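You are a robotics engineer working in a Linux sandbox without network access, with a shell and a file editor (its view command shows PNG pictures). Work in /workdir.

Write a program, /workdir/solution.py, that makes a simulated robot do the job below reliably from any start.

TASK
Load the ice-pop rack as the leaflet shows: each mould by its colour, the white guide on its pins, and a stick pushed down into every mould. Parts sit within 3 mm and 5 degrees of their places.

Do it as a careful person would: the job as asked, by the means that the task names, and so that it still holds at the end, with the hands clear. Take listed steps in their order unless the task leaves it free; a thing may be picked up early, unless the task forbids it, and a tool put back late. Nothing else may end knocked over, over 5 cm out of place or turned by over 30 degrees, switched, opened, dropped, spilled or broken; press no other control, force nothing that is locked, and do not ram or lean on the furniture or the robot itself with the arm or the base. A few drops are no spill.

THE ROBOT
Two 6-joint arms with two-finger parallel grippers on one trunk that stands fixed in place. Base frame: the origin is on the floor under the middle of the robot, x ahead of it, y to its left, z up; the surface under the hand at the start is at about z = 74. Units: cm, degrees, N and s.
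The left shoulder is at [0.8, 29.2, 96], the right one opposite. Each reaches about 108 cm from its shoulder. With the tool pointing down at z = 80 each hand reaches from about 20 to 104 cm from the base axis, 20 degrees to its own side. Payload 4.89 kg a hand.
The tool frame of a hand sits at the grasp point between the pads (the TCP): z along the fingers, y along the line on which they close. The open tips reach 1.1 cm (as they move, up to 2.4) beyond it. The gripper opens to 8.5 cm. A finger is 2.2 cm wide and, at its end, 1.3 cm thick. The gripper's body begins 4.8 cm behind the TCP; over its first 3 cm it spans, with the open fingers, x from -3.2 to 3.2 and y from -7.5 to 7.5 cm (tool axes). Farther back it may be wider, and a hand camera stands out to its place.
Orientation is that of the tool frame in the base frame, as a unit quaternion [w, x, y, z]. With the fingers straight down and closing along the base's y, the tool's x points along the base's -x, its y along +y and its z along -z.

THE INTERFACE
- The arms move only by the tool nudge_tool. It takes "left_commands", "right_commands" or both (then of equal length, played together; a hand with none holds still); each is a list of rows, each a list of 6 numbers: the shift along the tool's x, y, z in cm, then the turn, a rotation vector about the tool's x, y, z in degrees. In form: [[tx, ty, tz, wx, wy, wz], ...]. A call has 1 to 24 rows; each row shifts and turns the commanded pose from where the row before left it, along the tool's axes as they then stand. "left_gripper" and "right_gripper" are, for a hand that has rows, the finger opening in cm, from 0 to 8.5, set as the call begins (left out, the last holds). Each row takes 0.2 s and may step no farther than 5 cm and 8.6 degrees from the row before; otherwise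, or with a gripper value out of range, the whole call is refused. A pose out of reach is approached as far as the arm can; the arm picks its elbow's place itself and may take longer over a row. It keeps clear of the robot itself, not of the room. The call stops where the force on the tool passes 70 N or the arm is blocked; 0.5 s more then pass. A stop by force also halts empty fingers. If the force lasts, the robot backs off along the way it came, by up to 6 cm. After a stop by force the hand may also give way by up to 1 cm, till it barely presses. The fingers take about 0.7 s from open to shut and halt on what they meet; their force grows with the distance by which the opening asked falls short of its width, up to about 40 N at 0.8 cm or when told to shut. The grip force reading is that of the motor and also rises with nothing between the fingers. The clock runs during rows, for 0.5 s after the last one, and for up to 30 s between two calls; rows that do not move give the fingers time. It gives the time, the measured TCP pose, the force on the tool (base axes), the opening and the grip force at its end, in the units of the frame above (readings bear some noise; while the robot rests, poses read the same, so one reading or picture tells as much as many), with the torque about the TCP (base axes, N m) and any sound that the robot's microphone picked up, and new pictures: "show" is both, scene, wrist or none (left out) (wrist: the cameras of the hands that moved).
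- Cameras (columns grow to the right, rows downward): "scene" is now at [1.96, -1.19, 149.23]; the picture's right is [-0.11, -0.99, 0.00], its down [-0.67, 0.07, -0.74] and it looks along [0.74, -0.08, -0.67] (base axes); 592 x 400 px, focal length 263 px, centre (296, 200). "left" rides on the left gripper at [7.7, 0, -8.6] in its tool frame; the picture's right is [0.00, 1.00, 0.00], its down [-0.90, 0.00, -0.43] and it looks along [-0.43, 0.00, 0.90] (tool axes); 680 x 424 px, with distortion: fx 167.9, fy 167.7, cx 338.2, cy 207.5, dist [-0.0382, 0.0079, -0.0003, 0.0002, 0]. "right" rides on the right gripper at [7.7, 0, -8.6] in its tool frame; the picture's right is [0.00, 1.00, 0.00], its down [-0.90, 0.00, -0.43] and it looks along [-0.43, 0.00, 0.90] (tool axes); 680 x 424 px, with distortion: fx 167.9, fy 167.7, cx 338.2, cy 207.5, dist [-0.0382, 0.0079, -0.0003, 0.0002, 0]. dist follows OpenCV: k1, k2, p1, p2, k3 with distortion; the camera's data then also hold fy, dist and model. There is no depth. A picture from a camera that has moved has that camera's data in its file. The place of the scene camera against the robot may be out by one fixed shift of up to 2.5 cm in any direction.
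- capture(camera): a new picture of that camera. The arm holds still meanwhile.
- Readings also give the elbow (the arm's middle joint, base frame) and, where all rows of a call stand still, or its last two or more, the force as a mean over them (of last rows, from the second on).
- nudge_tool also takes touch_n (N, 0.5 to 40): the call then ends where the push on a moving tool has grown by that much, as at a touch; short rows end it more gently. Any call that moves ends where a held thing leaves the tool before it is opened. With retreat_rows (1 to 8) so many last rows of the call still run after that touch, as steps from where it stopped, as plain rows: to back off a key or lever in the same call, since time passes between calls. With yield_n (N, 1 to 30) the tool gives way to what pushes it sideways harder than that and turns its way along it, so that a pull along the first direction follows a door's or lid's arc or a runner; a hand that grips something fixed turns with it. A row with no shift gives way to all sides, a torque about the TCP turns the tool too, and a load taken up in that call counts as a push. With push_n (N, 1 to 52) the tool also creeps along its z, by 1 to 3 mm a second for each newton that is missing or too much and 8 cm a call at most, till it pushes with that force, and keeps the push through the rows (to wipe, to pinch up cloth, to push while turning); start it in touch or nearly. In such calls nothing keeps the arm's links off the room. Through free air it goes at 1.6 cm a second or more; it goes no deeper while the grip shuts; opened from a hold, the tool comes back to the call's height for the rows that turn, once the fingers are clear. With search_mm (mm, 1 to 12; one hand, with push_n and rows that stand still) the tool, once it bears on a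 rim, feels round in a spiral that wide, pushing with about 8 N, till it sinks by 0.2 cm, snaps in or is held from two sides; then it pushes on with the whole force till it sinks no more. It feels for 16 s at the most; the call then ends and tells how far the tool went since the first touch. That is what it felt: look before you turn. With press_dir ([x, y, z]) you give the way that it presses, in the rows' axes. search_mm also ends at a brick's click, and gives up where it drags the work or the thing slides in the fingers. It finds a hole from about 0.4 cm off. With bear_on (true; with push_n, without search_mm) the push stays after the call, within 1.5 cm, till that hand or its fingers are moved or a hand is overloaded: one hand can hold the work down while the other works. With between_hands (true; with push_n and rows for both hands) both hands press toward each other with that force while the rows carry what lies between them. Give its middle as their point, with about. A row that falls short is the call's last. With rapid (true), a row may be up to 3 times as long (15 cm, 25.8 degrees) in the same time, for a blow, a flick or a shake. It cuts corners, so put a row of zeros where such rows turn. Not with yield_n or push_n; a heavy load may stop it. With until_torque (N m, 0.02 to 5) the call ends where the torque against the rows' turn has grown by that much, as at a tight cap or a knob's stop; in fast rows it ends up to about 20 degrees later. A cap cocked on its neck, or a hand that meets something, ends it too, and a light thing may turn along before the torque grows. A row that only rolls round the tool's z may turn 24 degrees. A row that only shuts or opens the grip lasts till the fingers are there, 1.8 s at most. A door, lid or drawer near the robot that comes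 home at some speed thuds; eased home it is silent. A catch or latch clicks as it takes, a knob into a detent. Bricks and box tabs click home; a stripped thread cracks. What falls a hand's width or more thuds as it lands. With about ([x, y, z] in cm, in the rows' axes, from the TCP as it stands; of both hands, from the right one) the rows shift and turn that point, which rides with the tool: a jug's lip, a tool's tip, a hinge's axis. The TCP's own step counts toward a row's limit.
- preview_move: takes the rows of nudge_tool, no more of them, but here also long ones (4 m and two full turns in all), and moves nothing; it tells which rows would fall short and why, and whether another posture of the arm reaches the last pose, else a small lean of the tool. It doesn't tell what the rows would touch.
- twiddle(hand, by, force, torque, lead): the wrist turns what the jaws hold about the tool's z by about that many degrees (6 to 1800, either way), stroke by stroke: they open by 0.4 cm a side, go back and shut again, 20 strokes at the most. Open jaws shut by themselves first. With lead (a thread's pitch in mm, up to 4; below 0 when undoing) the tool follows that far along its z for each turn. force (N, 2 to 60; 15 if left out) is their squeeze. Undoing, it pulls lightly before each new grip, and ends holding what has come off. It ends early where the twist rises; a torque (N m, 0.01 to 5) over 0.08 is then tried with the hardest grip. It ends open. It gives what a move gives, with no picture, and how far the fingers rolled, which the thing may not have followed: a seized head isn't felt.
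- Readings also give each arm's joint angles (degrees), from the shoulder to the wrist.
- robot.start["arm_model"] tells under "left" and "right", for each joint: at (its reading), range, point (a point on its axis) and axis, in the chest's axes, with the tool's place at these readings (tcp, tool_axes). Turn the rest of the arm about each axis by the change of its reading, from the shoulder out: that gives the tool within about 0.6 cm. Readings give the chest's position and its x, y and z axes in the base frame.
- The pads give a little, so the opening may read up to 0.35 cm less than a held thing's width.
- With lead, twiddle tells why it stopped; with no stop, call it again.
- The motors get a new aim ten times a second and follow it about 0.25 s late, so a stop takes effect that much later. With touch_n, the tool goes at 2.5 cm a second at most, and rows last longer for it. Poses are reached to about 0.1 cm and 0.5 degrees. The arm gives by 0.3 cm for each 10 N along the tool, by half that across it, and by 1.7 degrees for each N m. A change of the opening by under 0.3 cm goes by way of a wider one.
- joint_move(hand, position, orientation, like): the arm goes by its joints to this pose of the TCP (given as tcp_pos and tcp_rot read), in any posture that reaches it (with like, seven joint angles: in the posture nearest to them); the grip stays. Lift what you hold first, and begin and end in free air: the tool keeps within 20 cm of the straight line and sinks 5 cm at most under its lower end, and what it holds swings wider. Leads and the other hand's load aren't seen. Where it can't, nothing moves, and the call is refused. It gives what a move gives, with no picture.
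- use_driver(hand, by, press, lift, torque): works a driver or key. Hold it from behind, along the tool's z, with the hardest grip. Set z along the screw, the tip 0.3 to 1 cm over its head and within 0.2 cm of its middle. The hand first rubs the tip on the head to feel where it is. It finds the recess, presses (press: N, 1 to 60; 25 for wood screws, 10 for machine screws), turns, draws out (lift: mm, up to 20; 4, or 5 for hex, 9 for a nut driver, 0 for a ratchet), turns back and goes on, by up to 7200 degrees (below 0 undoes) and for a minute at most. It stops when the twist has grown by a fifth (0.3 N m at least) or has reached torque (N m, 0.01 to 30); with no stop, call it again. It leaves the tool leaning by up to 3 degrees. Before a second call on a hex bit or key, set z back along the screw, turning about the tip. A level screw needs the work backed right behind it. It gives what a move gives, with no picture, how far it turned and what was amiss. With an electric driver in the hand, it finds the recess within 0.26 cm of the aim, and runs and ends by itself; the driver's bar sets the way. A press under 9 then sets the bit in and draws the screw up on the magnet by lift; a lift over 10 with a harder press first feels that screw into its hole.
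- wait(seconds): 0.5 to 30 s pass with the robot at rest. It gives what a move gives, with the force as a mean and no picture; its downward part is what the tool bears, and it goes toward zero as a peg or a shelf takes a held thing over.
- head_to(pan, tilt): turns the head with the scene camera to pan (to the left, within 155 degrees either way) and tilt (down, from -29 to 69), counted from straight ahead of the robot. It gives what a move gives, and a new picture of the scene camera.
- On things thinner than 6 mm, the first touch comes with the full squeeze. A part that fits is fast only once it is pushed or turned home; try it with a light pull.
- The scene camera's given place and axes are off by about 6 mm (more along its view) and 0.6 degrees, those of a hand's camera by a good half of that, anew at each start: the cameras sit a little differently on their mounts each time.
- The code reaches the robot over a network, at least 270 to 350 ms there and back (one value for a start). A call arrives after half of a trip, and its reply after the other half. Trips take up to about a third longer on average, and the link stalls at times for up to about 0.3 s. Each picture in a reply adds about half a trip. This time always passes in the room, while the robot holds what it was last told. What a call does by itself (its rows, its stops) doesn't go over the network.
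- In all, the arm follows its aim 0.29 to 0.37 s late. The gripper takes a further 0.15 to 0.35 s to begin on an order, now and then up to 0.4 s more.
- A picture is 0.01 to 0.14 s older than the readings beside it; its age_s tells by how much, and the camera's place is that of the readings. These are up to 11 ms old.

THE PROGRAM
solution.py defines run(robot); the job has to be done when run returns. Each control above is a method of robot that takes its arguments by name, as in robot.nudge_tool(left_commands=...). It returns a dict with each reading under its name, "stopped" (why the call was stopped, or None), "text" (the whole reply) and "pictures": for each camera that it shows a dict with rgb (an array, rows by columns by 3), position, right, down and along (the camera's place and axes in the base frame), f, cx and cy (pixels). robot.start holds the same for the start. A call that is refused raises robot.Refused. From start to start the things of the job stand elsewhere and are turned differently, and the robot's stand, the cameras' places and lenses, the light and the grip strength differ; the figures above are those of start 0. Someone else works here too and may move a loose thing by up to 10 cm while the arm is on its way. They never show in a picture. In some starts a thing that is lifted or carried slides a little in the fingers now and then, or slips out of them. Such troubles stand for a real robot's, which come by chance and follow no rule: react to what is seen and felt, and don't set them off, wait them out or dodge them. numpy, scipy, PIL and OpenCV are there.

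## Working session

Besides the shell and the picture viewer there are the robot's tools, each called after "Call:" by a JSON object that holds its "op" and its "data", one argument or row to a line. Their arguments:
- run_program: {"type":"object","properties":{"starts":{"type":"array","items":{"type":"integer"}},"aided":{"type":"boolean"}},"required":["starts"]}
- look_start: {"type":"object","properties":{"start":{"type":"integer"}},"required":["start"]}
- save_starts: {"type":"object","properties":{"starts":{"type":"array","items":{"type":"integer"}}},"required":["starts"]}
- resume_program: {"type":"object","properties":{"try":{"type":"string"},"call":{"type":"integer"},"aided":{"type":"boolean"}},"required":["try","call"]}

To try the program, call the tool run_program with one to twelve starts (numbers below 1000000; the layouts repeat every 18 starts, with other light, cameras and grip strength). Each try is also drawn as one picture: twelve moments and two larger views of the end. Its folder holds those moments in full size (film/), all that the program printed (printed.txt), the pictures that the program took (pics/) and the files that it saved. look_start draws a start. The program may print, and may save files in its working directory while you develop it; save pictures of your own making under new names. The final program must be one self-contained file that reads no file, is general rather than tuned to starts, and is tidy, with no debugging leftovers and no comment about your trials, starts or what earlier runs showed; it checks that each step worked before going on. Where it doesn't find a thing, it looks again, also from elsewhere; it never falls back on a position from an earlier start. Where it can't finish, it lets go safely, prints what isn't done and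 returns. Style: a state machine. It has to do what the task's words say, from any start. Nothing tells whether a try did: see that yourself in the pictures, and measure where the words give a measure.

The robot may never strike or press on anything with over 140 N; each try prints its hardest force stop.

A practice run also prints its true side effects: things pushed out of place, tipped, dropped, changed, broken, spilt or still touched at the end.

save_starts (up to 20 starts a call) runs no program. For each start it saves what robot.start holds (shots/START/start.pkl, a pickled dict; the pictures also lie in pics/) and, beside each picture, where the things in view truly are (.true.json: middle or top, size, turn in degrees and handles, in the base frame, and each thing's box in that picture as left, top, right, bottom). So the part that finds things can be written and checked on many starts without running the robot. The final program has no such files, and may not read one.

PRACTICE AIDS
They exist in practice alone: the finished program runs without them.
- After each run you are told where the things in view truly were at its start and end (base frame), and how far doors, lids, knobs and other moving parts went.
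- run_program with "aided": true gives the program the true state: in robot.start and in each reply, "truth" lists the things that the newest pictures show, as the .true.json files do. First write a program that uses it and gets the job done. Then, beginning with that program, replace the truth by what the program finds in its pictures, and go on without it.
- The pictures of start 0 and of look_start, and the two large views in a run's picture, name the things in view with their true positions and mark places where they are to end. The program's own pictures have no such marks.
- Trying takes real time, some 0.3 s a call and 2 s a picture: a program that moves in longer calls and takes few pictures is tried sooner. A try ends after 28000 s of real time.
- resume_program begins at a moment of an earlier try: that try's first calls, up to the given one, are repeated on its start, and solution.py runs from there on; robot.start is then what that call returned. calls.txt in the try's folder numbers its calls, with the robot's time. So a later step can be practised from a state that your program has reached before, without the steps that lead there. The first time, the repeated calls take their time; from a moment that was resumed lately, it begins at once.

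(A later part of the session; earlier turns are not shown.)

```bash
cd /workdir; cat src/40_plan.py
```

```text
# ------------------------------------------------------------------------------ planning

LOOK_HEIGHT = 19.0        # the least of an empty hand that looks round
STRANGER_HEIGHT = 19.0    # assumed for whatever stands on the table and is not of this job
RELAY_COST = 4.0          # of setting a thing down on the way, to take it anew
BLAME_COST = 2.5          # of a grasp like one that has failed on the same thing
BARE_X = 6.3              # where the guide is bare, between its handle and its outer slots


@dataclass
class Hold:
    """A family of grasps: one for each hand, side, tilt and twist."""
    grip: float           # the point between the pads, above the thing's foot
    back: float           # the tool's origin behind that point
    cost: float = 0.0
    tilts: tuple = tuple(range(-55, 56, 5))
    twists: tuple = (0,)
    low: bool = False     # for a thing that lies: back is the height of the pads' lowest corner over its middle


@dataclass
class Handling:
    """How a kind of thing is held and carried."""
    holds: tuple
    play: float           # the open fingers' room
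    sideways: float       # the cost of closing along the longer side
    look: float           # the hand's height over its grip for the last look
    carry: float          # the foot's height above the table
    hover: float          # the foot's height over its entry for the last look
    touch: float          # N
    weight: float         # N


FAR_TILTS = tuple(side * tilt for side in (-1, 1) for tilt in np.arange(30, 51, 2.5))
PRESS_TILTS = (-30, -15, 15, 30, 45, 60)
LOW_TILTS = tuple(side * tilt for side in (-1, 1) for tilt in (*range(40, 80, 5), *range(80, 141, 10)))


def low_holds(back, grips):
    return tuple(Hold(grip, back, 1.5 * rank, LOW_TILTS, low=True) for rank, grip in enumerate(grips))


HANDLING = {
    "mould": Handling((Hold(9.1, 0.5), *low_holds(-0.8, (8.4, 6.8, 4.5, 2.0))),
                      play=1.3, sideways=4, look=6.0, carry=13.4, hover=1.2, touch=4.0, weight=1.0),
    "guide": Handling((Hold(2.4, 1.1, twists=(0, -8, 8, -16, 16)), Hold(2.6, 1.6, 1.5, FAR_TILTS, range(-24, 25, 8))),
                      play=2.0, sideways=-3, look=7.0, carry=13.4, hover=1.2, touch=5.0, weight=2.0),
    "stick": Handling((Hold(10.4, 1.6), *low_holds(0.3, (10.4, 8.9, 7.3, 5.7))),
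                      play=1.3, sideways=5, look=5.5, carry=16.8, hover=2.2, touch=3.0, weight=0.0),
}
ENTRIES = {"mould": SIZE["rack"][2], "guide": PIN_TOP, "stick": GUIDE_SEAT + SIZE["guide"][2]}


@dataclass
class Grasp:
    """A hold on a thing: tool is the tool's pose in the thing's frame, carry its height on the way."""
    hand: str
    tool: Pose
    grip: float
    width: float
    opening: float
    carry: float
    low: bool
    cost: float

    def on(self, pose):
        return pose @ self.tool

    def way(self, pose):
        """The way in and out: along a thing that may stand in a hole, else upward between the pads."""
        way, across = pose.R[:, 2] if pose.lean < STANDING else UP, self.on(pose).R[:, 1]
        return unit(way - across * (way @ across))

    def over(self, pose):
        tool, way = self.on(pose), self.way(pose)
        return tool.shifted(way * max(self.carry - tool.p[2], 2) / max(way[2], 0.5))

    def resembles(self, other):
        return self.hand == other.hand and np.linalg.norm(rotvec_of(self.tool.R.T @ other.tool.R)) < 12


@dataclass
class Transfer:
    """A thing's way to a place in the rack or on the table; it slides the last bit if let go short."""
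    thing: Thing
    grasp: Grasp
    goal: Thing
    cost: float
    short: float = 0.0
    tries: int = 0

    def tool_for(self, height, offset=(0, 0)):
        """The tool's pose that has the held thing over its goal, its foot at that height."""
        over = (self.goal.pose @ Pose((*offset, 0))).raised(height - self.seat + self.short)
        return over @ self.thing.local.inverse()

    @property
    def seat(self):
        """The height of the thing's foot above the table where it is let go."""
        return self.goal.pose.p[2] - TABLE_Z + self.short

    @property
    def entry(self):
        """The height at which the foot meets something if it is off its aim."""
        return ENTRIES[self.thing.kind] if self.goal.carrier else self.seat

    @property
    def ends_lying(self):
        return self.goal.carrier is None and (self.thing.kind == "stick" or self.goal.pose.lean > STANDING)


@functools.cache
def grasps_of(kind):
    """Every way to hold a thing with the pads on two of its sides."""
    size, how, grasps = HANDLE if kind == "guide" else SIZE[kind], HANDLING[kind], []
    for hold in how.holds:
        for hand, yaw, tilt, twist in itertools.product(HANDS, (0, 90, 180, 270), hold.tilts, hold.twists):
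            lengthwise = yaw % 180 != 0
            width, axes = size[0] if lengthwise else size[1], tool_axes(yaw + twist, tilt)
            if hold.low:
                inward = unit(axes[:, 2] * [1, 1, 0])
                corner = axes @ (np.sign(axes[:, 0] @ inward) * FINGER_WIDTH / 2, 0, finger_reach(width))
                offset, cost = corner + hold.back * inward, abs(abs(tilt) - 50) / 12
            else:
                offset, cost = hold.back * axes[:, 2], (tilt / 20) ** 2 + 0.03 * abs(tilt) + abs(twist) / 6
                cost += lengthwise * how.sideways - min(how.sideways, 0)
            tool, cost = Pose(hold.grip * UP - offset, axes), cost + hold.cost + 0.04 * max(0, -tilt)
            if lengthwise or not (twist or (hold.low and kind == "stick")):
                carry = TABLE_Z + how.carry + tool.p[2]
                grasps.append(Grasp(hand, tool, hold.grip, width, width + how.play, carry, hold.low, cost))
    return grasps


class Space:
    """The room as the arms have to know it."""

    def __init__(self, arms, table, boxes):
        self.arms, self.table, self.boxes = arms, table, boxes

    def gaps(self, balls):
        """The least distances of the balls from known things, the wall and strange things."""
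        centres, radii = balls[:, :3], balls[:, 3]
        heights = centres[:, 2] - radii - TABLE_Z
        low = heights < STRANGER_HEIGHT + 3
        known = wall = strange = np.inf
        if low.any():
            known = min((self.boxes.distance(centres[low]) - radii[low]).min(), heights.min())
        if self.table:
            wall = (centres[:, 1] - radii).min() - self.table.wall
        if self.table and low.any():
            beside = self.table.from_strangers(centres[low]) - radii[low]
            strange = np.maximum(beside, heights[low] - STRANGER_HEIGHT).min()
        return known, wall, strange

    def check(self, hand, pose, opening, least=0.1):
        """The cost of a hand's pose and its joint angles; the cost is infinite where it can't be."""
        solution = self.arms[hand].solve(pose)
        if solution is None:
            return np.inf, None
        angles, links = solution
        balls = hand_balls(opening)
        known, wall, strange = self.gaps(np.c_[pose(balls[:, :3]), balls[:, 3]])
        arm_known, arm_wall, arm_strange = self.gaps(links)
        known, wall, strange = min(known, arm_known - 0.3), min(wall, arm_wall), min(strange, arm_strange)
        if known < least or wall < 0.5:
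            return np.inf, angles
        cost = 3 * max(0, 0.7 - known) + 2 * max(0, 2.0 - wall) + 2 * max(0, 1.5 - strange)
        cramped = max(0, 26 - angles[2]) / 5 + max(0, abs(angles[4] - 90) - 55) / 4 + max(0, abs(angles[5]) - 150) / 20
        return cost + cramped, angles

    def visit_cost(self, grasp, pose):
        """The cost of coming down with that grasp to a thing at that pose."""
        tool, over = grasp.on(pose), grasp.over(pose)
        if self.arms[grasp.hand].solve(over) is None:
            return np.inf
        cost, low = self.check(grasp.hand, tool, grasp.opening)
        if not np.isfinite(cost):
            return cost
        cost = max(cost, self.check(grasp.hand, tool, grasp.width)[0])
        extra, high = self.check(grasp.hand, over, grasp.opening)
        return np.inf if abs(high[5] - low[5]) > 90 else cost + extra / 2

    def picks(self, kind, pose, limit=np.inf, blamed=()):
        """The grasps that can take a thing from its pose, with their costs, the cheapest first."""
        picks = [(g.cost + self.visit_cost(g, pose) + BLAME_COST * sum(map(g.resembles, blamed)), g)
                 for g in grasps_of(kind) if g.cost < limit and (pose.lean > ASKEW or not g.low)]
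        return sorted((pick for pick in picks if pick[0] < limit), key=lambda pick: pick[0])

    def presses(self, thing, blamed):
        """Like picks, for the shut fingers that press on a thing from above to drag it."""
        pose, size, picks = thing.pose, SIZE[thing.kind], []
        rise = np.abs(pose.R[2, :2]) @ size[:2] / 2 + 0.3
        for hand, grip, yaw, tilt in itertools.product(HANDS, np.linspace(1.2, size[2] - 1.2, 5), range(0, 360, 20), PRESS_TILTS):
            axes = tool_axes(yaw, tilt)
            tool = Pose(pose(grip * UP) + rise * UP - axes @ (np.sign(tilt) * FINGER_WIDTH / 2, 0, finger_reach(0)), axes)
            cost = abs(tilt) / 25 + abs(grip - size[2] / 2) / 3 + abs(wrap(yaw)) / 180
            grasp = Grasp(hand, pose.inverse() @ tool, grip, 0, 0, TABLE_Z + LOOK_HEIGHT + 2, True, cost)
            picks.append((cost + self.visit_cost(grasp, pose) + BLAME_COST * sum(map(grasp.resembles, blamed)), grasp))
        return sorted((pick for pick in picks if np.isfinite(pick[0])), key=lambda pick: pick[0])[:60]

    def floor(self, points):
        """The height of the table, or of the known thing on it, under each point."""
        eye = points[0] + FAR / 2 * UP
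        rays = unit(points - eye)
        return np.maximum(eye[2] + self.boxes.ranges(eye, rays) * rays[:, 2], TABLE_Z)

    def slides(self, thing):
        """Where a thing that lies can be dragged to without meeting anything or falling, the nearest first."""
        balls, middle = thing.boxes()[0].balls(), thing.pose([SIZE[thing.kind][2] / 2 * UP])

        def margins(shift):
            centres = balls[:, :3] + shift
            return np.array([(self.boxes.distance(centres + 0.5 * UP) - balls[:, 3]).min(), self.table.from_edges(centres).min() - 3,
                             self.table.from_strangers(centres).min() - 3, self.floor(middle + shift)[0] - self.floor(middle)[0] + 1])

        least, shifts = np.minimum(margins(0) - 0.1, (0.3, 0, 0, 0)), []
        for heading in range(0, 360, 30):
            way = [length * turn_z(heading) @ unit(thing.pose.R[:, 2] * [1, 1, 0]) for length in range(1, 17)]
            shifts += list(itertools.takewhile(lambda shift: (margins(shift) >= least).all(), way))[3::4]
        return [Thing("place", thing.pose.shifted(shift)) for shift in sorted(shifts, key=np.linalg.norm)]

    def beds(self, thing):
        """Level places where a thing can be laid, with the same side up as now, the handiest first."""
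        size, side, beds = SIZE[thing.kind], int(np.abs(thing.pose.R[2, :2]).argmax()), []
        points = Grid((52, -56), (100, 44), 3.0).points(TABLE_Z).reshape(-1, 3)
        points = sorted(points, key=lambda point: min(math.dist(point, arm.base) for arm in self.arms.values()))
        for axes in laid(np.arange(0, 360, 45), [90] * 8, [90 * side] * 8):
            flat, found = Pose(size[side] / 2 * UP, axes) @ Pose(-size[2] / 2 * UP), []
            under = Box(block(flat, size).pose, np.array(size) / 2 + 1.2).lattice(5)
            for point in points:
                if len(found) < 6 and all(math.dist(point[:2], other[:2]) > 10 for other in found):
                    floor = self.floor(under + point)
                    if (np.ptp(floor) < 0.7 and self.table.from_edges(under + point).min() > 2
                            and self.table.from_strangers(under + point).min() > 2):
                        found.append(np.r_[point[:2], floor.max()])
            beds += [Thing("place", flat.shifted(point)) for point in found]
        return beds

    def best_transfer(self, thing, picks, goals, limit=np.inf):
        """The cheapest of the picks that can also set the thing down at a goal; of seats, best the first."""
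        best = None
        extras = [1.5 * rank if goal.carrier else RELAY_COST * (1 + (goal.pose.lean > STANDING)) for rank, goal in enumerate(goals)]
        for (cost, grasp), (extra, goal) in itertools.product(picks, zip(extras, goals)):
            shorts = (0, 2, 4) if grasp.low and thing.kind == "stick" and goal.carrier else (0,)
            for local, short in itertools.product(both_ways(goal.local), shorts) if cost + extra < limit else ():
                place = replace(goal, local=local)
                total = cost + extra + 1.5 * short + abs(grasp.on(place.pose).yaw) / 180
                total += self.visit_cost(grasp, place.pose.raised(short))
                if total < limit and not grasp.width:
                    total += self.check(grasp.hand, grasp.on(between(thing.pose, place.pose, 0.5)), 0)[0]
                if total < limit:
                    best, limit = Transfer(thing, grasp, place, total, short), total
        return best

    def free_spots(self, kind, count=24):
        """Places on the bare table where a thing has room to stand, well apart, the handiest first."""
        points = Grid((50, -60), (106, 40), 2.0).points(TABLE_Z).reshape(-1, 3)
        spots, yaw = [], 90 if kind == "guide" else 0
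        outline = oblong(SIZE[kind], 1, ANY, (9, 5), span=1).at(upright(0, 0, 0, yaw)).points
        for point in points[np.argsort(np.linalg.norm(points[:, :2] - (75, -10), axis=1))]:
            rim = np.vstack([outline + point, point + UP])
            if (len(spots) < count and all(np.linalg.norm(point - spot.pose.p) > 5 for spot in spots)
                    and self.table.from_edges(rim).min() > 2.5 and self.table.from_strangers(rim).min() > 3
                    and self.boxes.distance(rim).min() > 2.0):
                spots.append(Thing("place", upright(*point, yaw)))
        return spots

    def best_relay(self, thing, picks, stops, later, goals, limit=np.inf):
        """The first leg of the cheapest way over one of the stops; later is the space of the second."""
        best = None
        for stop in stops:
            first = self.best_transfer(thing, picks, [stop], limit)
            left = limit - first.cost if first else 0
            second = later.best_transfer(thing, later.picks(thing.kind, stop.pose, left), goals, left)
            if second:
                limit = first.cost + second.cost
                best = replace(first, cost=limit)
        return best

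    def vantage(self, target, hands=HANDS, yaw=0, distance=22):
        """The hand and pose from which a hand camera sees the target best, or None."""
        best, lowest = None, np.inf
        for hand, swing, tilt, slant, extra in itertools.product(
                hands, (0, -20, 20, -40, 40), (0, 15, 30, 45), (5, -10, 22), (0, 6, 14)):
            cost = abs(swing) / 15 + tilt / 15 + abs(slant - 5) / 15 + extra / 4
            axes = tool_axes(yaw + swing, tilt)
            pose = Pose(target - axes @ (CAMERA_AT + (distance + extra) * turn([0, -slant, 0])[:, 2]), axes)
            if cost < lowest and pose.p[2] > TABLE_Z + LOOK_HEIGHT:
                cost += self.check(hand, pose, FULL_OPENING, least=1.5)[0]
                if cost < lowest:
                    best, lowest = (hand, pose), cost
        return best

    def route(self, hand, start, end, balls):
        """Poses that lead the hand, with its balls, from start to end through free air, or None."""
        base = self.arms[hand].base
        routes = [[start, end]]
        for inward, lift in ((0, 4), (8, 0), (0, 8), (8, 5), (18, 3), (28, 8)):
            shift = [lift * UP + inward * unit((base - p.p) * [1, 1, 0]) for p in (start, end)]
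            away = np.array([0, inward / 2 if hand == "right" else 0, 0])
            routes.append([start, start.shifted(shift[0] + away), end.shifted(shift[1] + away), end])
        best, lowest = None, np.inf
        for rank, corners in enumerate(routes):
            for rounds in (0, -1, 1):
                poses = []
                for k, (a, b) in enumerate(zip(corners, corners[1:])):
                    poses += glide(a, b, rounds=rounds if k == len(corners) // 2 - 1 else 0)
                cost = rank + self._route_cost(hand, [start] + poses, balls)
                if cost < lowest:
                    best, lowest = poses, cost
                if np.isfinite(cost):
                    break
            if lowest <= rank + 1:
                break
        return best

    def _route_cost(self, hand, poses, balls):
        poses = poses[:1] + [p for a, b in zip(poses, poses[1:]) for p in (between(a, b, 0.5), b)]
        solutions = [self.arms[hand].solve(p, least_bend=9) for p in poses]
        if any(s is None for s in solutions[1:]):
            return np.inf
        if np.abs(np.diff([s[0][5] for s in solutions if s is not None])).max(initial=0) > 90:
            return np.inf
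        gaps = np.array([self.gaps(np.vstack([np.c_[p(balls[:, :3]), balls[:, 3]], s[1]]))
                         for p, s in zip(poses, solutions) if s is not None])
        allowed = np.min([gaps[0] - 0.2, np.maximum(gaps[-1] - 0.2, (0, 0.3, -FAR)), (0.9, 1.5, 1.5)], 0)
        short = np.maximum(allowed - gaps.min(0), 0)
        return np.inf if short[:2].any() else 3 * short[2]


def between(start, end, share, rounds=0):
    """A pose on the way. The turn is split into one about the vertical and the rest, so that
    an upright load stays upright."""
    swing = wrap(end.yaw - start.yaw) + 360 * rounds
    rest = rotvec_of((turn_z(swing) @ start.R).T @ end.R)
    return Pose(start.p + share * (end.p - start.p), turn_z(share * swing) @ start.R @ turn(share * rest))


def glide(start, end, step=4.6, rounds=0):
    """Poses, one for each row, from start to end with a soft start and stop."""
    angle = 100 * np.linalg.norm(rotvec_of(start.R.T @ between(start, end, 0.01, rounds).R))
    work = max(np.linalg.norm(end.p - start.p) / step, angle / 7.4)
    weights = np.ones(math.ceil(work + 1) if work > 0.5 else 1)
    weights[[0, -1]] = 0.5
    return [between(start, end, share, rounds) for share in np.cumsum(weights) / weights.sum()]


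class Planner:
    """Chooses what to move next, and how."""

    def __init__(self, world, arms):
        self.world, self.arms = world, arms
        self.blamed = collections.defaultdict(list)

    def space(self, without=(), extra=()):
        return Space(self.arms, self.world.table, self.world.boxes(without, extra))

    def blame(self, transfer):
        self.blamed[transfer.thing].append(transfer.grasp)

    def stops(self, thing):
        """Where a thing can be stood on the table."""
        return self.space([thing]).free_spots(thing.kind)

    def plan(self, steps):
        """The next transfer: of a thing that is astray if there is a way, else in the leaflet's order."""
        kind = steps[0][0].kind
        steps = [[thing for thing in step if thing.pose] for step in steps if step[0].kind == kind]
        astray = [thing for thing in steps[0] if thing.pose.lean > ASKEW and kind != "guide"]
        transfer = self.early_transfer() if kind == "mould" else None
        for thing in astray:
            transfer = transfer or self.rescue(thing)
        for step in steps:
            transfer = transfer or self.next_transfer([thing for thing in step if thing not in astray])
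        return transfer

    def next_transfer(self, things, limit=np.inf):
        """The best way on for one of the things: straight into the rack, or first stood on the table."""
        best = None
        for relayed, thing in itertools.product((False, True), things):
            if limit < (RELAY_COST + 2 if relayed else 1) or (relayed and thing.kind == "stick"):
                continue
            space, seats = self.space([thing]), self.world.seats(thing, self.world.rack)
            picks = space.picks(thing.kind, thing.pose, limit, self.blamed[thing])
            way = (space.best_relay(thing, picks, self.stops(thing), space, seats, limit) if relayed
                   else space.best_transfer(thing, picks, seats, limit))
            best, limit = (way, way.cost) if way else (best, limit)
        return best

    def rescue(self, thing):
        """The best way on for a thing that is astray. Either end of a stick that lies may become its top."""
        best, limit, chosen = None, np.inf, thing.pose
        flipped = thing.pose @ Pose(SIZE[thing.kind][2] * UP, turn([180, 0, 0]))
        ends = [chosen, flipped] if thing.kind == "stick" and chosen.lean > STANDING else [chosen]
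        for way, end in itertools.product(("carry", "lay", "drag"), ends):
            thing.put(end)
            if way == "carry" or limit > 2 * RELAY_COST + 2:
                transfer = self.next_transfer([thing], limit) if way == "carry" else self.shift(thing, way == "drag", limit)
                best, limit, chosen = (transfer, transfer.cost, end) if transfer else (best, limit, chosen)
        thing.put(chosen)
        return best

    def shift(self, thing, dragged, limit):
        """A way to drag a thing that lies, or to lay it down, where it can be taken well."""
        space, blamed = self.space([thing]), self.blamed[thing]
        goals = self.world.seats(thing, self.world.rack) + (self.stops(thing)[:12] if thing.kind == "mould" else [])
        beds = space.beds(thing)
        if dragged:
            return space.best_relay(thing, space.presses(thing, blamed), space.slides(thing), space, goals + beds[::3], limit)
        return space.best_relay(thing, space.picks(thing.kind, thing.pose, limit, blamed), beds, space, goals, limit)

    def early_transfer(self):
        """Where the loaded rack would bar the arm from the guide, a move of it to a better spot."""
        world, guide = self.world, self.world.guide
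        loaded = [block(world.rack.pose @ upright(x, y, MOULD_SEAT, 90), SIZE["mould"]) for x, y in PLACES]
        later, now = self.space([guide] + world.moulds, loaded), self.space([guide])
        if guide.pose is None or later.picks("guide", guide.pose):
            return None
        picks = now.picks("guide", guide.pose, blamed=self.blamed[guide])
        return now.best_relay(guide, picks, self.stops(guide), later, world.seats(guide, world.rack))

    def way_back(self, transfer):
        """A way to set down a thing that is held, or None."""
        thing = transfer.thing
        return self.space([thing]).best_transfer(thing, [(0, transfer.grasp)], self.stops(thing))

    def lookout(self, transfer):
        """Where a thing is carried to: over its goal or, a stick, to where it has bare white behind its tip."""
        thing, grasp, rack = transfer.thing, transfer.grasp, self.world.rack
        tool = transfer.tool_for(HANDLING[thing.kind].carry)
        if thing.kind != "stick" or transfer.goal.carrier is not rack:
            return tool
        eye, tip, space = tool(CAMERA_AT), tool(thing.local.p), self.space([thing])
        behind = eye + (tip - eye) * (eye[2] - TABLE_Z - transfer.entry) / (eye[2] - tip[2])
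        poses = [tool.shifted(rack.pose((x, 0, transfer.entry)) - behind) for x in (-BARE_X, BARE_X)]
        costs = [space.check(grasp.hand, pose, grasp.width)[0] + math.dist(pose.p, tool.p) / 5 for pose in poses]
        return poses[np.argmin(costs)] if np.isfinite(min(costs)) else tool
```

```bash
cd /workdir; cat src/36_world.py src/50_rig.py src/52_body.py
```

```text
# ----------------------------------------------------------------------------- the world

WORK_MIDDLE, WORK_RADIUS = (82.0, -10.0), (34.0, 56.0)
SURE = 0.6                # the share of a thing's edges that has to be found
PLAIN = {"mould": 0.9, "stick": 0.62}      # how plainly a thing has to show where it lies
LEAST_SOUGHT = 16         # a view with fewer edge points of a thing tells nothing of it


def mean_hue(views, points, boxes):
    """The hue at some points; washed-out pictures count for little."""
    total = np.zeros(3)
    for view in views:
        colours = view.colours(view.project(points))
        chroma = colours - colours.min(1, keepdims=True)
        weight = view.sees(points, boxes) * view.sharpness(points) * np.where(colours.max(1) < 250, 1, 0.05)
        total += (weight * hsv(colours)[1] ** 2) @ chroma
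    return float(hsv(255 * unit(total)[None])[0][0])


class World:
    """Where the things are, kept up to date from pictures."""

    def __init__(self):
        self.rack, self.guide, self.holder, self.tray = (Thing(k) for k in ("rack", "guide", "holder", "tray"))
        self.moulds = []
        self.sticks = [Thing("stick", upright(x, y, HOLDER_FLOOR, 90), self.holder) for x, y in HOLDER_PLACES]
        self.table = None
        self.missing = {}
        self.columns, self.hues = {}, {}

    def things(self, without=()):
        return [thing for thing in [self.rack, self.guide, self.holder, self.tray] + self.moulds + self.sticks
                if thing.root.local is not None and thing not in without]

    def boxes(self, without=(), extra=()):
        return Boxes([box for thing in self.things(without) for box in thing.boxes()] + list(extra))

    def fit_of(self, thing, pose, slack, rise=0.0, models=EDGES):
        """A fit of a thing that stands on the table or in the tray."""
        edges = models["guide"].at(self.guide.local) if thing is self.guide.carrier else models[thing.kind]
        riders = [other for other in [self.guide] + self.moulds + self.sticks if other.carrier is thing]
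        extra = [box for rider in riders for box in rider.boxes(pose @ rider.local)]
        return Fit(edges, pose, (slack, slack, rise, 0, 0, 10 * slack), self.boxes([thing] + riders, extra))

    def confirm(self, thing, pose, views):
        """The pose refined and the share of its edges that the views show, each view by itself."""
        fits = [self.fit_of(thing, pose, 2.0, rise=0.4) for _ in views]
        for fit, view in zip(fits, views):
            adjust([fit], [view], 2.0 if thing.kind in BLOCKS else 0.8)
        fits = [fit for fit in fits if fit.sought >= LEAST_SOUGHT]
        if not fits:
            return pose, 0.0
        best = max(fits, key=lambda fit: fit.support ** 2 * fit.sought)
        found = best.pose.raised(pose.p[2] - best.pose.p[2])
        return found, np.average([fit.support for fit in fits], weights=[fit.sought ** 2 for fit in fits])

    def find(self, thing, views, middle=WORK_MIDDLE, radius=WORK_RADIUS):
        """Look for a thing that stands upright, round a point; True where it was found."""
        if thing.kind == "stick":
            return self._find_in_slot(thing, views)
        others = [other.pose.p for other in self.things([thing]) if other.kind == thing.kind]
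        kind, foot = ("guide", GUIDE_SEAT) if thing is self.guide.carrier else (thing.kind, 0.0)
        poses = [pose.raised(-foot) for pose in candidates(kind, views, middle, radius, TABLE_Z + foot, 3 + len(others))]
        return self._accept_upright(thing, [p for p in poses if all(math.dist(p.p, q) > 2 for q in others)], views)

    def _accept_upright(self, thing, poses, views):
        for pose, support in sorted((self.confirm(thing, self._grounded(thing, pose), views) for pose in poses),
                                    key=lambda found: -found[1]):
            if support > SURE and self._has_flavour(thing, pose, views):
                last = self.missing.get(thing, pose)
                thing.put(min(both_ways(pose), key=lambda way: abs(wrap(way.yaw - last.yaw))))
                return True
        return False

    def _grounded(self, thing, pose):
        """The pose stood upright under its top, on the table or, a mould, in the rack or the tray there."""
        floors = [(self.rack, MOULD_SEAT), (self.tray, TRAY_FLOOR)] if thing.kind == "mould" else []
        top = pose(SIZE[thing.kind][2] * UP)
        floor = max((height for other, height in floors if other.pose
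                     and (np.abs(other.pose.inverse()(top)[:2]) < np.array(SIZE[other.kind][:2]) / 2).all()), default=0)
        return upright(*top[:2], TABLE_Z + floor, pose.yaw)

    def clues(self, thing, views, without=()):
        others = self.things([thing, *without])
        alike = [t for t in others if t.name == thing.name or (thing.flavour == "mamey" and t is self.holder)]
        plain = [t for t in others if t in (self.guide, self.holder, self.tray)]
        boxes = [Boxes([Box(box.pose, box.half + grow) for t in things for box in t.boxes()])
                 for things, grow in ((others, 0), (alike, 0.3), (plain, 0))]
        return [Clue(view, thing.kind, self.hues.get(thing.flavour), *boxes) for view in views]

    def guess(self, thing, views, middle, radius):
        """The likeliest pose, round a point, of a thing that may have fallen."""
        return locate(thing.kind, self.clues(thing, views), middle, radius)

    def accept(self, thing, pose, views):
        """Take a guessed pose where the views bear it out; True if so."""
        if thing is self.guide:
            fit = Fit(EDGES["guide"], pose, (1, 1, 1, 5, 5, 5), self.boxes([thing]))
            adjust([fit], views, 1.0)
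            thing.put(fit.pose if fit.support > 0.45 else None)
        elif pose.lean < 6 and pose.p[2] < TABLE_Z + 1.5 and thing.kind == "mould":
            self._accept_upright(thing, [pose], views)
        elif pose.lean < 12 and thing.kind == "stick":
            self._find_in_slot(thing, views)
        else:
            shows, sights = plainness(thing.kind, self.clues(thing, views), pose)
            thing.put(pose if shows > PLAIN[thing.kind] and sights > 2.8 else None)
        return thing.pose is not None

    def _find_in_slot(self, stick, views):
        """Look for a stick in the free slots. One in the rack counts as loose, since it hasn't been pushed down."""
        carriers = [carrier for carrier in (self.holder, self.guide.carrier) if carrier and carrier.pose]
        clues = self.clues(stick, views)
        found = [(*plainness("stick", clues, seat.pose), seat) for carrier in carriers for seat in self.seats(stick, carrier)]
        shows, _, seat = max((each for each in found if each[1] > 1), key=lambda each: each[0], default=(0, 0, None))
        if shows > 0.4:
            stick.put(seat.pose, self.holder if seat.carrier is self.holder else None)
        return shows > 0.4

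    def sticks_not_seen(self, views):
        """The sticks that the views don't show where they should be."""
        clues = self.clues(self.sticks[0], views, self.sticks)
        return [stick for stick in self.sticks if plainness("stick", clues, stick.pose)[0] < 0.3]

    def _has_flavour(self, thing, pose, views):
        if not thing.flavour:
            return True
        hue = self._hue_of(thing, pose, views)
        return min(self.hues, key=lambda flavour: abs(self.hues[flavour] - hue)) == thing.flavour

    def _hue_of(self, mould, pose, views):
        return mean_hue(views, pose(oval((3.6, 1.5), TOP["mould"], ANY, 16).points), self.boxes([mould]))

    def find_missing(self, views):
        """Look all over for what hasn't been found yet; True where nothing is missing."""
        for thing in (self.rack, self.guide, self.holder):
            if thing.pose is None:
                self.find(thing, views)
        if len(self.moulds) < len(PLACES):
            for pose in candidates("mould", views, WORK_MIDDLE, WORK_RADIUS, TABLE_Z + TRAY_FLOOR / 2, 14):
                if len(self.moulds) < len(PLACES) and all(np.linalg.norm(pose.p - m.pose.p) > 2 for m in self.moulds):
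                    pose, support = self.confirm(Thing("mould"), pose, views)
                    self.moulds += [Thing("mould", pose)] if support > SURE else []
        if self.tray.pose is None:
            self.find(self.tray, views)
        return len(self.moulds) == len(PLACES) and all(t.pose is not None for t in (self.rack, self.guide, self.holder))

    def calibrate(self, views, cameras):
        """Fit the cameras' mounts and all things together; forget what that doesn't bear out."""
        things = [thing for thing in self.things() if thing.carrier is None]
        for reach in (1.0, 0.7):
            fits = [self.fit_of(t, t.pose, 1.0, rise=0.3 * (t.kind == "mould")) for t in things]
            adjust(fits, views, reach, cameras)
            for thing, fit in zip(things, fits):
                thing.put(fit.pose)
        for thing, fit in zip(things, fits):
            thing.put(fit.pose if fit.support > 0.45 else None)
        self.moulds = [mould for mould in self.moulds if mould.pose is not None]

    def read_colours(self, views):
        """Tell the moulds' and the labels' flavours by the order of their hues."""
        hues = {mould: self._hue_of(mould, mould.pose, views) for mould in self.moulds}
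        for rank, mould in enumerate(sorted(hues, key=hues.get)):
            mould.flavour = FLAVOURS_BY_HUE[rank // len(ROWS)]
        self.hues = {f: np.mean([hues[m] for m in hues if m.flavour == f]) for f in FLAVOURS_BY_HUE}
        labels = {x: self.rack.pose(oblong((3.6, 1.1), TOP["rack"], ANY, (6, 2), [(x, -LABEL_Y), (x, LABEL_Y)]).points)
                  for x in COLUMNS}
        boxes = self.boxes([self.rack])
        self.columns = dict(zip(FLAVOURS_BY_HUE, sorted(COLUMNS, key=lambda x: mean_hue(views, labels[x], boxes))))

    def forget(self, thing):
        self.missing[thing] = thing.pose or self.missing[thing]
        thing.put(None)

    def track(self, thing, view, least=0.5):
        """Refit a thing, or what carries it; None where the view can't tell, else whether it is there."""
        thing = thing.root
        if thing.kind in PLAIN and thing.pose.lean > 1:
            shows, sights = plainness(thing.kind, self.clues(thing, [view]), thing.pose)
            return shows > 0 if sights > 0.4 else None
        if thing.kind not in EDGES:
            return None
        fit = self.fit_of(thing, thing.pose, 0.5, models=CLOSE_EDGES)
        adjust([fit], [view], 0.6)
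        if fit.sought < max(LEAST_SOUGHT, len(fit.edges.points) / 4):
            return None
        there = fit.support > least and self._has_flavour(thing, fit.pose, [view])
        if there:
            thing.put(fit.pose)
        return there

    def track_held(self, thing, view, grasp):
        """Refit a mould or the guide between the pads, where it may slide and swing."""
        across = np.abs(grasp.tool.R[:, 1]) > 0.7
        spread, pivot = np.r_[np.where(across, 0.1, 0.5), np.where(across, 4.0, 0.7)], grasp.grip * UP

        def best(pose, shifts, turns):
            fits = [Fit(HELD_EDGES[thing.kind], pose.varied(np.r_[shift, angles], pivot), spread, pivot=pivot)
                    for shift in shifts for angles in turns]
            for each in fits:
                adjust([each], [view], 0.3, rounds=3)
            return max(fits, key=lambda each: each.support * each.sought ** 0.3)

        still = [np.zeros(3)]
        slides = [a * np.cross(across, UP) - b * UP for a in np.linspace(-0.8, 0.8, 5) for b in np.linspace(-0.8, 2.4, 9)]
        swings = [a * across for a in range(-21, 22, 3)] + [a * UP for a in range(-8, 9, 2)]
        fit = other = best(thing.pose, still, still)
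        for shifts, turns in ((slides, still), (still, swings), (slides, still)):
            if other.support < 0.88:
                other = best(thing.pose if other.support < 0.4 else other.pose, shifts, turns)
                fit = other if other.support > fit.support + 0.06 else fit
        if fit.support > 0.55:
            thing.put(fit.pose, thing.carrier)
        return fit.support > 0.55

    def track_tip(self, stick, view, grasp):
        """Refit a stick between the pads by its tip: a shift across the pads, a swing along them."""
        pose, across = stick.pose, np.abs(grasp.tool.R[:, 1]).round()
        offset = tip_offset(view, pose, across)
        if offset is not None:
            offset, sight_line = pose.R.T @ offset, pose.inverse()(view.eye.p)
            shift = offset - sight_line * offset[2] / sight_line[2]
            swing = np.degrees(np.cross(shift * (1 - across), UP)) / grasp.grip
            stick.put(pose.varied(np.r_[shift * across, swing], grasp.grip * UP), stick.carrier)
        return offset is not None

    def stands(self, thing, view):
        """Whether a thing that was just put down is upright in its place; None where the view can't tell."""
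        if thing.kind == "stick":
            return None
        fit = Fit(CLOSE_EDGES[thing.kind], thing.pose, (0.5, 0.5, 0.5, 2, 2, 3), self.boxes([thing]))
        adjust([fit], [view], 0.6)
        if fit.sought < LEAST_SOUGHT:
            return None
        return bool(fit.support > 0.5 and (np.abs(fit.change[:3]) < (0.7, 0.7, 1.2)).all())

    # ---- the job

    def seats(self, thing, carrier):
        """The free places for a thing in the rack or the holder, the farthest first."""
        if thing is self.guide:
            return [Thing("place", upright(0, 0, GUIDE_SEAT, 0), carrier)]
        height, kin = (MOULD_SEAT, self.moulds) if thing.kind == "mould" else (STICK_SEAT, self.sticks)
        places, height = (HOLDER_PLACES, HOLDER_FLOOR) if carrier is self.holder else (PLACES, height)
        taken = [other.local.p for other in kin if other.carrier is carrier]
        seats = [Thing("place", upright(x, y, height, 90), carrier) for x, y in places
                 if all(np.linalg.norm(p[:2] - (x, y)) > 2 for p in taken)
                 and (thing.kind == "stick" or x == self.columns[thing.flavour])]
        loose = Boxes([box for other in self.things([thing]) if other.kind in PLAIN and other.carrier is None
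                       for box in other.boxes()])
        seats = [seat for seat in seats if loose.distance(block(seat.pose, np.add(SIZE[thing.kind], 4 * UP)).balls()[:, :3]).min()
                 > SIZE[thing.kind][1] / 2 + 0.2]
        return sorted(seats, key=lambda seat: (-seat.local.p[1] * carrier.pose.R[0, 1], seat.pose.p[1]))

    def steps_left(self):
        """The leaflet's steps, each with the things that aren't in the rack yet."""
        steps = [[m for m in self.moulds if m.flavour in step] for step in LEAFLET_STEPS] + [[self.guide], self.sticks]
        steps = [[thing for thing in step if thing.carrier is not self.rack] for step in steps]
        return [step for step in steps if step]

# ----------------------------------------------------------------------------- the robot

ROWS_PER_CALL = 24


class Rig:
    """The robot, moved through poses of its tools in the base frame."""

    def __init__(self, robot):
        self.robot, self.reading = robot, robot.start
        self.aim = {hand: self.pose(hand) for hand in HANDS}

    def pose(self, hand):
        w, x, y, z = self.reading[f"{hand}_tcp_rot"]
        return Pose(self.reading[f"{hand}_tcp_pos"], Rotation.from_quat([x, y, z, w]).as_matrix())

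    def opening(self, hand):
        return self.reading[f"{hand}_opening"]

    def force(self, hand):
        return np.array(self.reading.get(f"{hand}_mean force") or self.reading[f"{hand}_contact_force"])

    @property
    def touched(self):
        """Whether the last move ended at a touch that it was told to stop at."""
        return "row's line" in (self.reading["stopped"] or "")

    def follow(self, hand, poses, rest=0, opening=None, touch=None, look=False):
        """Play a row for each pose and then rest; True where the hand got to the last pose."""
        start = self.aim[hand]
        aims = [start] + poses + (poses[-1:] or [start]) * rest
        steps = [a.inverse() @ b for a, b in zip(aims, aims[1:])]
        rows = [[round(float(v), 5) for v in (*s.p, *rotvec_of(s.R))] for s in steps]
        options = {f"{hand}_gripper": opening, "touch_n": touch}
        options = {name: float(value) for name, value in options.items() if value is not None}
        while rows:
            batch, rows = rows[:ROWS_PER_CALL], rows[ROWS_PER_CALL:]
            show = "wrist" if look and not rows else "none"
            self.reading = self.robot.nudge_tool(**{f"{hand}_commands": batch}, show=show, **options)
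            options.pop(f"{hand}_gripper", None)
            if self.reading["stopped"]:
                break
        return self._track_aim(hand, start, aims[-1], 0.7 * look)

    def _track_aim(self, hand, start, end, trust):
        """Keep the aim equal to the robot's commanded pose, which no reading gives."""
        now, stopped = self.pose(hand), self.reading["stopped"]
        slip = rotvec_of(end.R.T @ now.R)
        if self.touched:
            way = unit(end.p - start.p)
            self.aim[hand] = start.shifted(way * ((now.p - start.p) @ way))
        elif stopped or np.linalg.norm(now.p - end.p) > 2.0 or np.linalg.norm(slip) > 5.0:
            self.aim[hand] = now
        else:
            self.aim[hand] = Pose(end.p + trust * (now.p - end.p), end.R @ turn(trust * slip))
            return True
        return False

    def move(self, hand, pose, step=4.6, **options):
        return self.follow(hand, glide(self.aim[hand], pose, step), **options)

    def sink(self, hand, depths, touch, up=UP):
        """Go straight down, to one of the depths with each row; True where nothing was touched."""
        return self.follow(hand, [self.aim[hand].shifted(-depth * up) for depth in depths], rest=1, touch=touch)

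    def rise(self, hand, height, up=UP, **options):
        """Go straight up, gently at first, till the tool is at that height."""
        start = self.aim[hand]
        length = max(0, height - start.p[2]) / max(up[2], 0.5)
        poses = [start.shifted(by * up) for by in (0.2, 0.6, 1.4) if by < length] or [start]
        return self.follow(hand, poses + glide(poses[-1], start.shifted(length * up), step=3.0), **options)

    def grips(self, hand, width):
        """Whether the shut fingers stand as far apart as a thing of that width keeps them."""
        if self.reading["stopped"] and not self.touched:
            self.follow(hand, [], rest=4)
        return 0.4 * width < self.opening(hand) < width + 0.6

    def set_fingers(self, hand, opening):
        self.follow(hand, [], rest=4, opening=opening)

    def picture(self, hand):
        """The picture that the last move brought, else a new one."""
        if hand not in (self.reading.get("pictures") or {}):
            self.follow(hand, [], rest=2, look=True)
        return self.reading["pictures"][hand]


PARKING = {"left": Pose((40, 45, 108), tool_axes(0, 0)), "right": Pose((36, -30, 108), tool_axes(0, 0))}


class Body:
    """The robot in its world: it travels along planned routes and takes views."""

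    def __init__(self, robot, world):
        self.rig, self.world = Rig(robot), world
        self.planner = Planner(world, {hand: Arm(hand, robot.start) for hand in HANDS})
        self.cameras = {hand: Camera(robot.start["pictures"][hand]) for hand in HANDS}
        self.grippers = {hand: Thing("gripper", self.rig.pose(hand)) for hand in HANDS}

    def load(self, hand):
        return [thing for thing in self.world.things() if thing.carrier is self.grippers[hand]]

    def view(self, hand):
        picture = self.rig.picture(hand)
        self.grippers[hand].put(self.rig.pose(hand))
        return View(picture, self.cameras[hand], self.rig.pose(hand), self.rig.opening(hand))

    def _route(self, hand, start, end, opening):
        load = self.load(hand)
        balls = [hand_balls(opening)] + [box.balls() for thing in load for box in thing.boxes(thing.local)]
        return self.planner.space(load).route(hand, start, end, np.vstack(balls))

    def _go(self, hand, pose, opening=None, look=False):
        start, width = self.rig.aim[hand], self.rig.opening(hand) if opening is None else opening
        route = self._route(hand, start, pose, width)
        if route is None:
            legs = [self._route(hand, start, PARKING[hand], width), self._route(hand, PARKING[hand], pose, width)]
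            route = None if None in legs else legs[0] + legs[1]
        return route is not None and self.rig.follow(hand, route, rest=2 * look, opening=opening, look=look)

    def park(self, hand):
        return np.linalg.norm(self.rig.pose(hand).p - PARKING[hand].p) < 2 or self._go(hand, PARKING[hand])

    def travel(self, hand, pose, opening=None, look=False):
        """Take the hand to a pose, once the other one is out of the way; True where it got there."""
        return self.park(HANDS[hand == "left"]) and self._go(hand, pose, opening, look)

    def views_from(self, stations):
        """A view from each empty hand and pose that can be reached."""
        return [self.view(hand) for hand, pose in filter(None, stations)
                if not self.load(hand) and self.travel(hand, pose, FULL_OPENING, look=True)]

    def views_of(self, target, hands=HANDS, yaws=(0,), distance=23):
        space, hands = self.planner.space(), [hand for hand in hands if not self.load(hand)]
        return self.views_from([space.vantage(target, hands, yaw, distance) for yaw in yaws])

    def views_round(self, target, radius, distance, bearing=0):
        """Views of a point from places round it, far enough apart to tell its height."""
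        space, hands = self.planner.space(), [hand for hand in HANDS if not self.load(hand)]
        offsets = [turn_z(bearing + angle) @ (radius, 0, 0) for angle in (-45, -135, 135, 45)]
        stations = [space.vantage(target + offset * (0.7, 1, 0), hands, 0, distance) for offset in offsets]
        return self.views_from(sorted(filter(None, stations), key=lambda station: station[0]))
```

```bash
cd /workdir; cat dev/trace.py dev/cfg1.py dev/drop3.py; ls runs | tail -12
```

```text
# ======================================================================== development only
import pickle, traceback, time as _time
_T = open("trace.txt", "w"); _LOG = []
np.set_printoptions(precision=2, suppress=True, linewidth=200)
class _Proxy:
    def __init__(s, robot): s._r = robot; s.start = robot.start; s.Refused = robot.Refused; s.n = 0; s.t = 0; s.keep("start", {}, robot.start)
    def keep(s, name, kw, r):
        d = {k: v for k, v in r.items() if k != "pictures"}
        d["pictures"] = {h: {k: v for k, v in p.items() if k != "rgb"} for h, p in (r.get("pictures") or {}).items()}
        d["call"] = (name, kw); _LOG.append(d); s.t = r["time"]; s.last = r
    def __getattr__(s, name):
        f = getattr(s._r, name)
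        def g(**kw):
            r = f(**kw); s.n += 1; s.keep(name, kw, r)
            heard = [l for l in r["text"].splitlines() if "heard" in l]
            if (r["stopped"] and "row's line" not in r["stopped"]) or heard:
                h = "left" if "left_commands" in kw else "right"
                _note("  STOP", str(r["stopped"])[:60], heard, np.array(r[h + "_tcp_pos"]), "F", np.array(r[h + "_contact_force"]), r[h + "_opening"])
            return r
        return g
def _note(*a):
    print(f"[{_P.n} {_P.t:.0f}]", *a, file=_T, flush=True)
def _truth(thing):
    T = [t for t in next((r["truth"] for r in _LOG[::-1] if r.get("truth") and r["pictures"]), []) if t["name"].endswith({"holder": "xx", "tray": "xx"}.get(thing.kind, thing.kind))]
    if not T or thing.pose is None: return ""
    c = thing.pose(UP * {"rack": 5.9, "mould": 4.75, "guide": 1.7, "stick": 5.7}[thing.kind])
    t = min(T, key=lambda t: np.linalg.norm(np.array(t["centre"]) - c))
    return f"err {c - t['centre']} lean {thing.pose.lean:.1f}/{t['tilt']} dyaw {wrap(thing.pose.yaw - t['yaw'], 90):.1f}"
_adjust = adjust; _last = []
def adjust(fits, *a, **k):
    _adjust(fits, *a, **k); _last.extend(fits)
def _wrap(cls, name):
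    f = getattr(cls, name)
    def g(self, thing, *a, **k):
        _last.clear(); r = f(self, thing, *a, **k)
        _note("  " + name, thing.name, r, *(f"{x.support:.2f}/{x.sought} d{x.change}" for x in _last[:1] + sorted(_last[1:], key=lambda x: -x.support)[:1]), _truth(thing), *([f"local {thing.local.p}"] if name in ("track_held", "track_tip") else []))
        return r
    setattr(cls, name, g)
for _n in ("track", "track_held", "track_tip", "stands", "find", "accept"): _wrap(World, _n)
_guess = World.guess
def _g(self, thing, views, *a):
    p = _guess(self, thing, views, *a); old = thing.local, thing.carrier; s = plainness(thing.kind, self.clues(thing, views), p); thing.put(p)
    _note("  guess", thing.name, len(views), p(SIZE[thing.kind][2] / 2 * UP), p.R[:, 2], np.array(s), _truth(thing)); thing.local, thing.carrier = old; return p
World.guess = _g
def _state(name):
    f = getattr(Job, name)
    def g(self):
        t0 = _time.process_time(); r = f(self); t = self.transfer; extra = ""
        if name == "choose" and r is State.APPROACH:
            g_ = t.grasp; extra = f"{t.thing.name} at {t.thing.pose.p} {g_.hand} w{g_.width} grip {g_.grip} {'LOW ' * g_.low}short {t.short} tilt {np.degrees(np.arctan2(-g_.tool.R[2,0], -g_.tool.R[2,2])):.0f} yaw {g_.on(t.thing.pose).yaw:.0f} cost {t.cost:.1f} goal {t.goal.carrier and t.goal.carrier.kind} {t.goal.local.p} lean {t.goal.pose.lean:.0f}"
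        if name == "survey": extra = str({h: c.error for h, c in self.body.cameras.items()})
        _note(name.upper(), "->", r.name, f"cpu {_time.process_time() - t0:.1f}", extra)
        _LOG[-1]["world"] = [(x.kind, x.flavour, x.pose.p, x.pose.R, x.carrier and x.carrier.kind) for x in self.world.things()]
        _LOG[-1]["errors"] = {h: c.error.copy() for h, c in self.body.cameras.items()}
        return r
    setattr(Job, name, g)
for _s in State:
    if _s is not State.DONE: _state(_s.value)
_reach = Job.reach
def _r(self, tool, up):
    r = _reach(self, tool, up)
    if self.transfer.grasp.low or not r: _note("  reach", r, "above plan %.2f" % ((self.rig.pose(self.hand).p - tool.p) @ up), "touched", self.rig.touched, self.rig.force(self.hand))
    return r
Job.reach = _r
_press = Job.press
def _p(self, unloaded):
    n = _P.n; h0 = self.foot_height(); r = _press(self, unloaded)
    _note(f"  press {r} {h0:.2f}->{self.foot_height():.2f}", *(np.round(np.array(x.get(self.hand + "_mean force", [0, 0, 0])) - unloaded, 1) for x in _LOG[n + 1:])); return r
Job.press = _p
_print = print
def print(*a, **k):
    _print(*a, **k)
    if "file" not in k: _note("  PRINT", *a)
_run = run
def run(robot):
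    global _P
    _P = _Proxy(robot)
    try: _run(_P)
    except Exception: _print(traceback.format_exc()[-900:]); _note(traceback.format_exc())
    pickle.dump(_LOG, open("log.pkl", "wb"))
SEED = 1; DROPS = {"mould": (8, 2), "guide": (1, 0.35), "stick": (8, 3)}

# ---- experiment: let some things go at random moments; the job has to get them back
_OUT = []
def print(*a, **k):
    if "file" in k: _print(*a, **k)
    else: _note("  PRINT", *a)
def _drop_run(self):
    rng = np.random.default_rng(int(abs(self.rig.pose("left").p.sum() * 1000 + self.body.cameras["left"].focal[0] * 1000)) + SEED)
    w = self.world; gone, count, met, fallen = [], collections.Counter(), set(), {}
    drop = {kind: set(int(x) for x in rng.choice(n, k, replace=False)) if k >= 1 else ({0} if rng.random() < k else set()) for kind, (n, k) in DROPS.items()}
    steps_left = w.steps_left
    w.steps_left = lambda: [s for s in ([t for t in step if t not in gone] for step in steps_left()) if s]
    state = State.SURVEY
    while state is not State.DONE:
        if self.setbacks >= 10 and state is State.CHOOSE and not self.loaded():
            bad = [t for t in fallen if t.carrier is not w.rack and t not in gone]
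            if not bad or any(t.kind == "guide" for t in bad): _OUT.append(f"gave up at {_P.n}"); break
            t = bad[0]; gone.append(t); last = w.missing.pop(t, None); _note("GIVEN UP", t.name); self.setbacks = 0
            if t.pose is None and last is not None and last.lean > 20: t.put(last)
            if t.kind == "mould": _OUT.append(f"gave up mould at {_P.n}"); break
        if state is State.INSPECT and gone: break
        if state is State.CARRY and self.thing not in met and self.transfer.goal.carrier is w.rack:
            met.add(self.thing); count[self.thing.kind] += 1
            if count[self.thing.kind] - 1 in drop[self.thing.kind]:
                h, end = self.hand, self.planner.lookout(self.transfer)
                route = self.body._route(h, self.rig.aim[h], end, self.transfer.grasp.width) or []
                k = int(np.clip(rng.uniform(-0.3, 1.2), 0, 1) * len(route))
                if k: self.rig.follow(h, route[:k])
                self.rig.follow(h, route[k:k + 2], rest=2, opening=self.transfer.grasp.width + 0.5)
                fallen[self.thing] = _P.n; _note("DROPPED", self.thing.name); self.setbacks = 0
                state = self.lost()
        state = getattr(self, state.value)()
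    _print("RESULT", " ".join(f"{t.kind[0]}@{n}:{'ok' if t.carrier is w.rack else 'FAIL'}" for t, n in fallen.items()), *_OUT, "calls", _P.n)
Job.run = _drop_run
020_start66
020_start71
020_start76
020_start79
021_start84
021_start85
021_start86
021_start87
021_start88
021_start89
021_start90
021_start91
```

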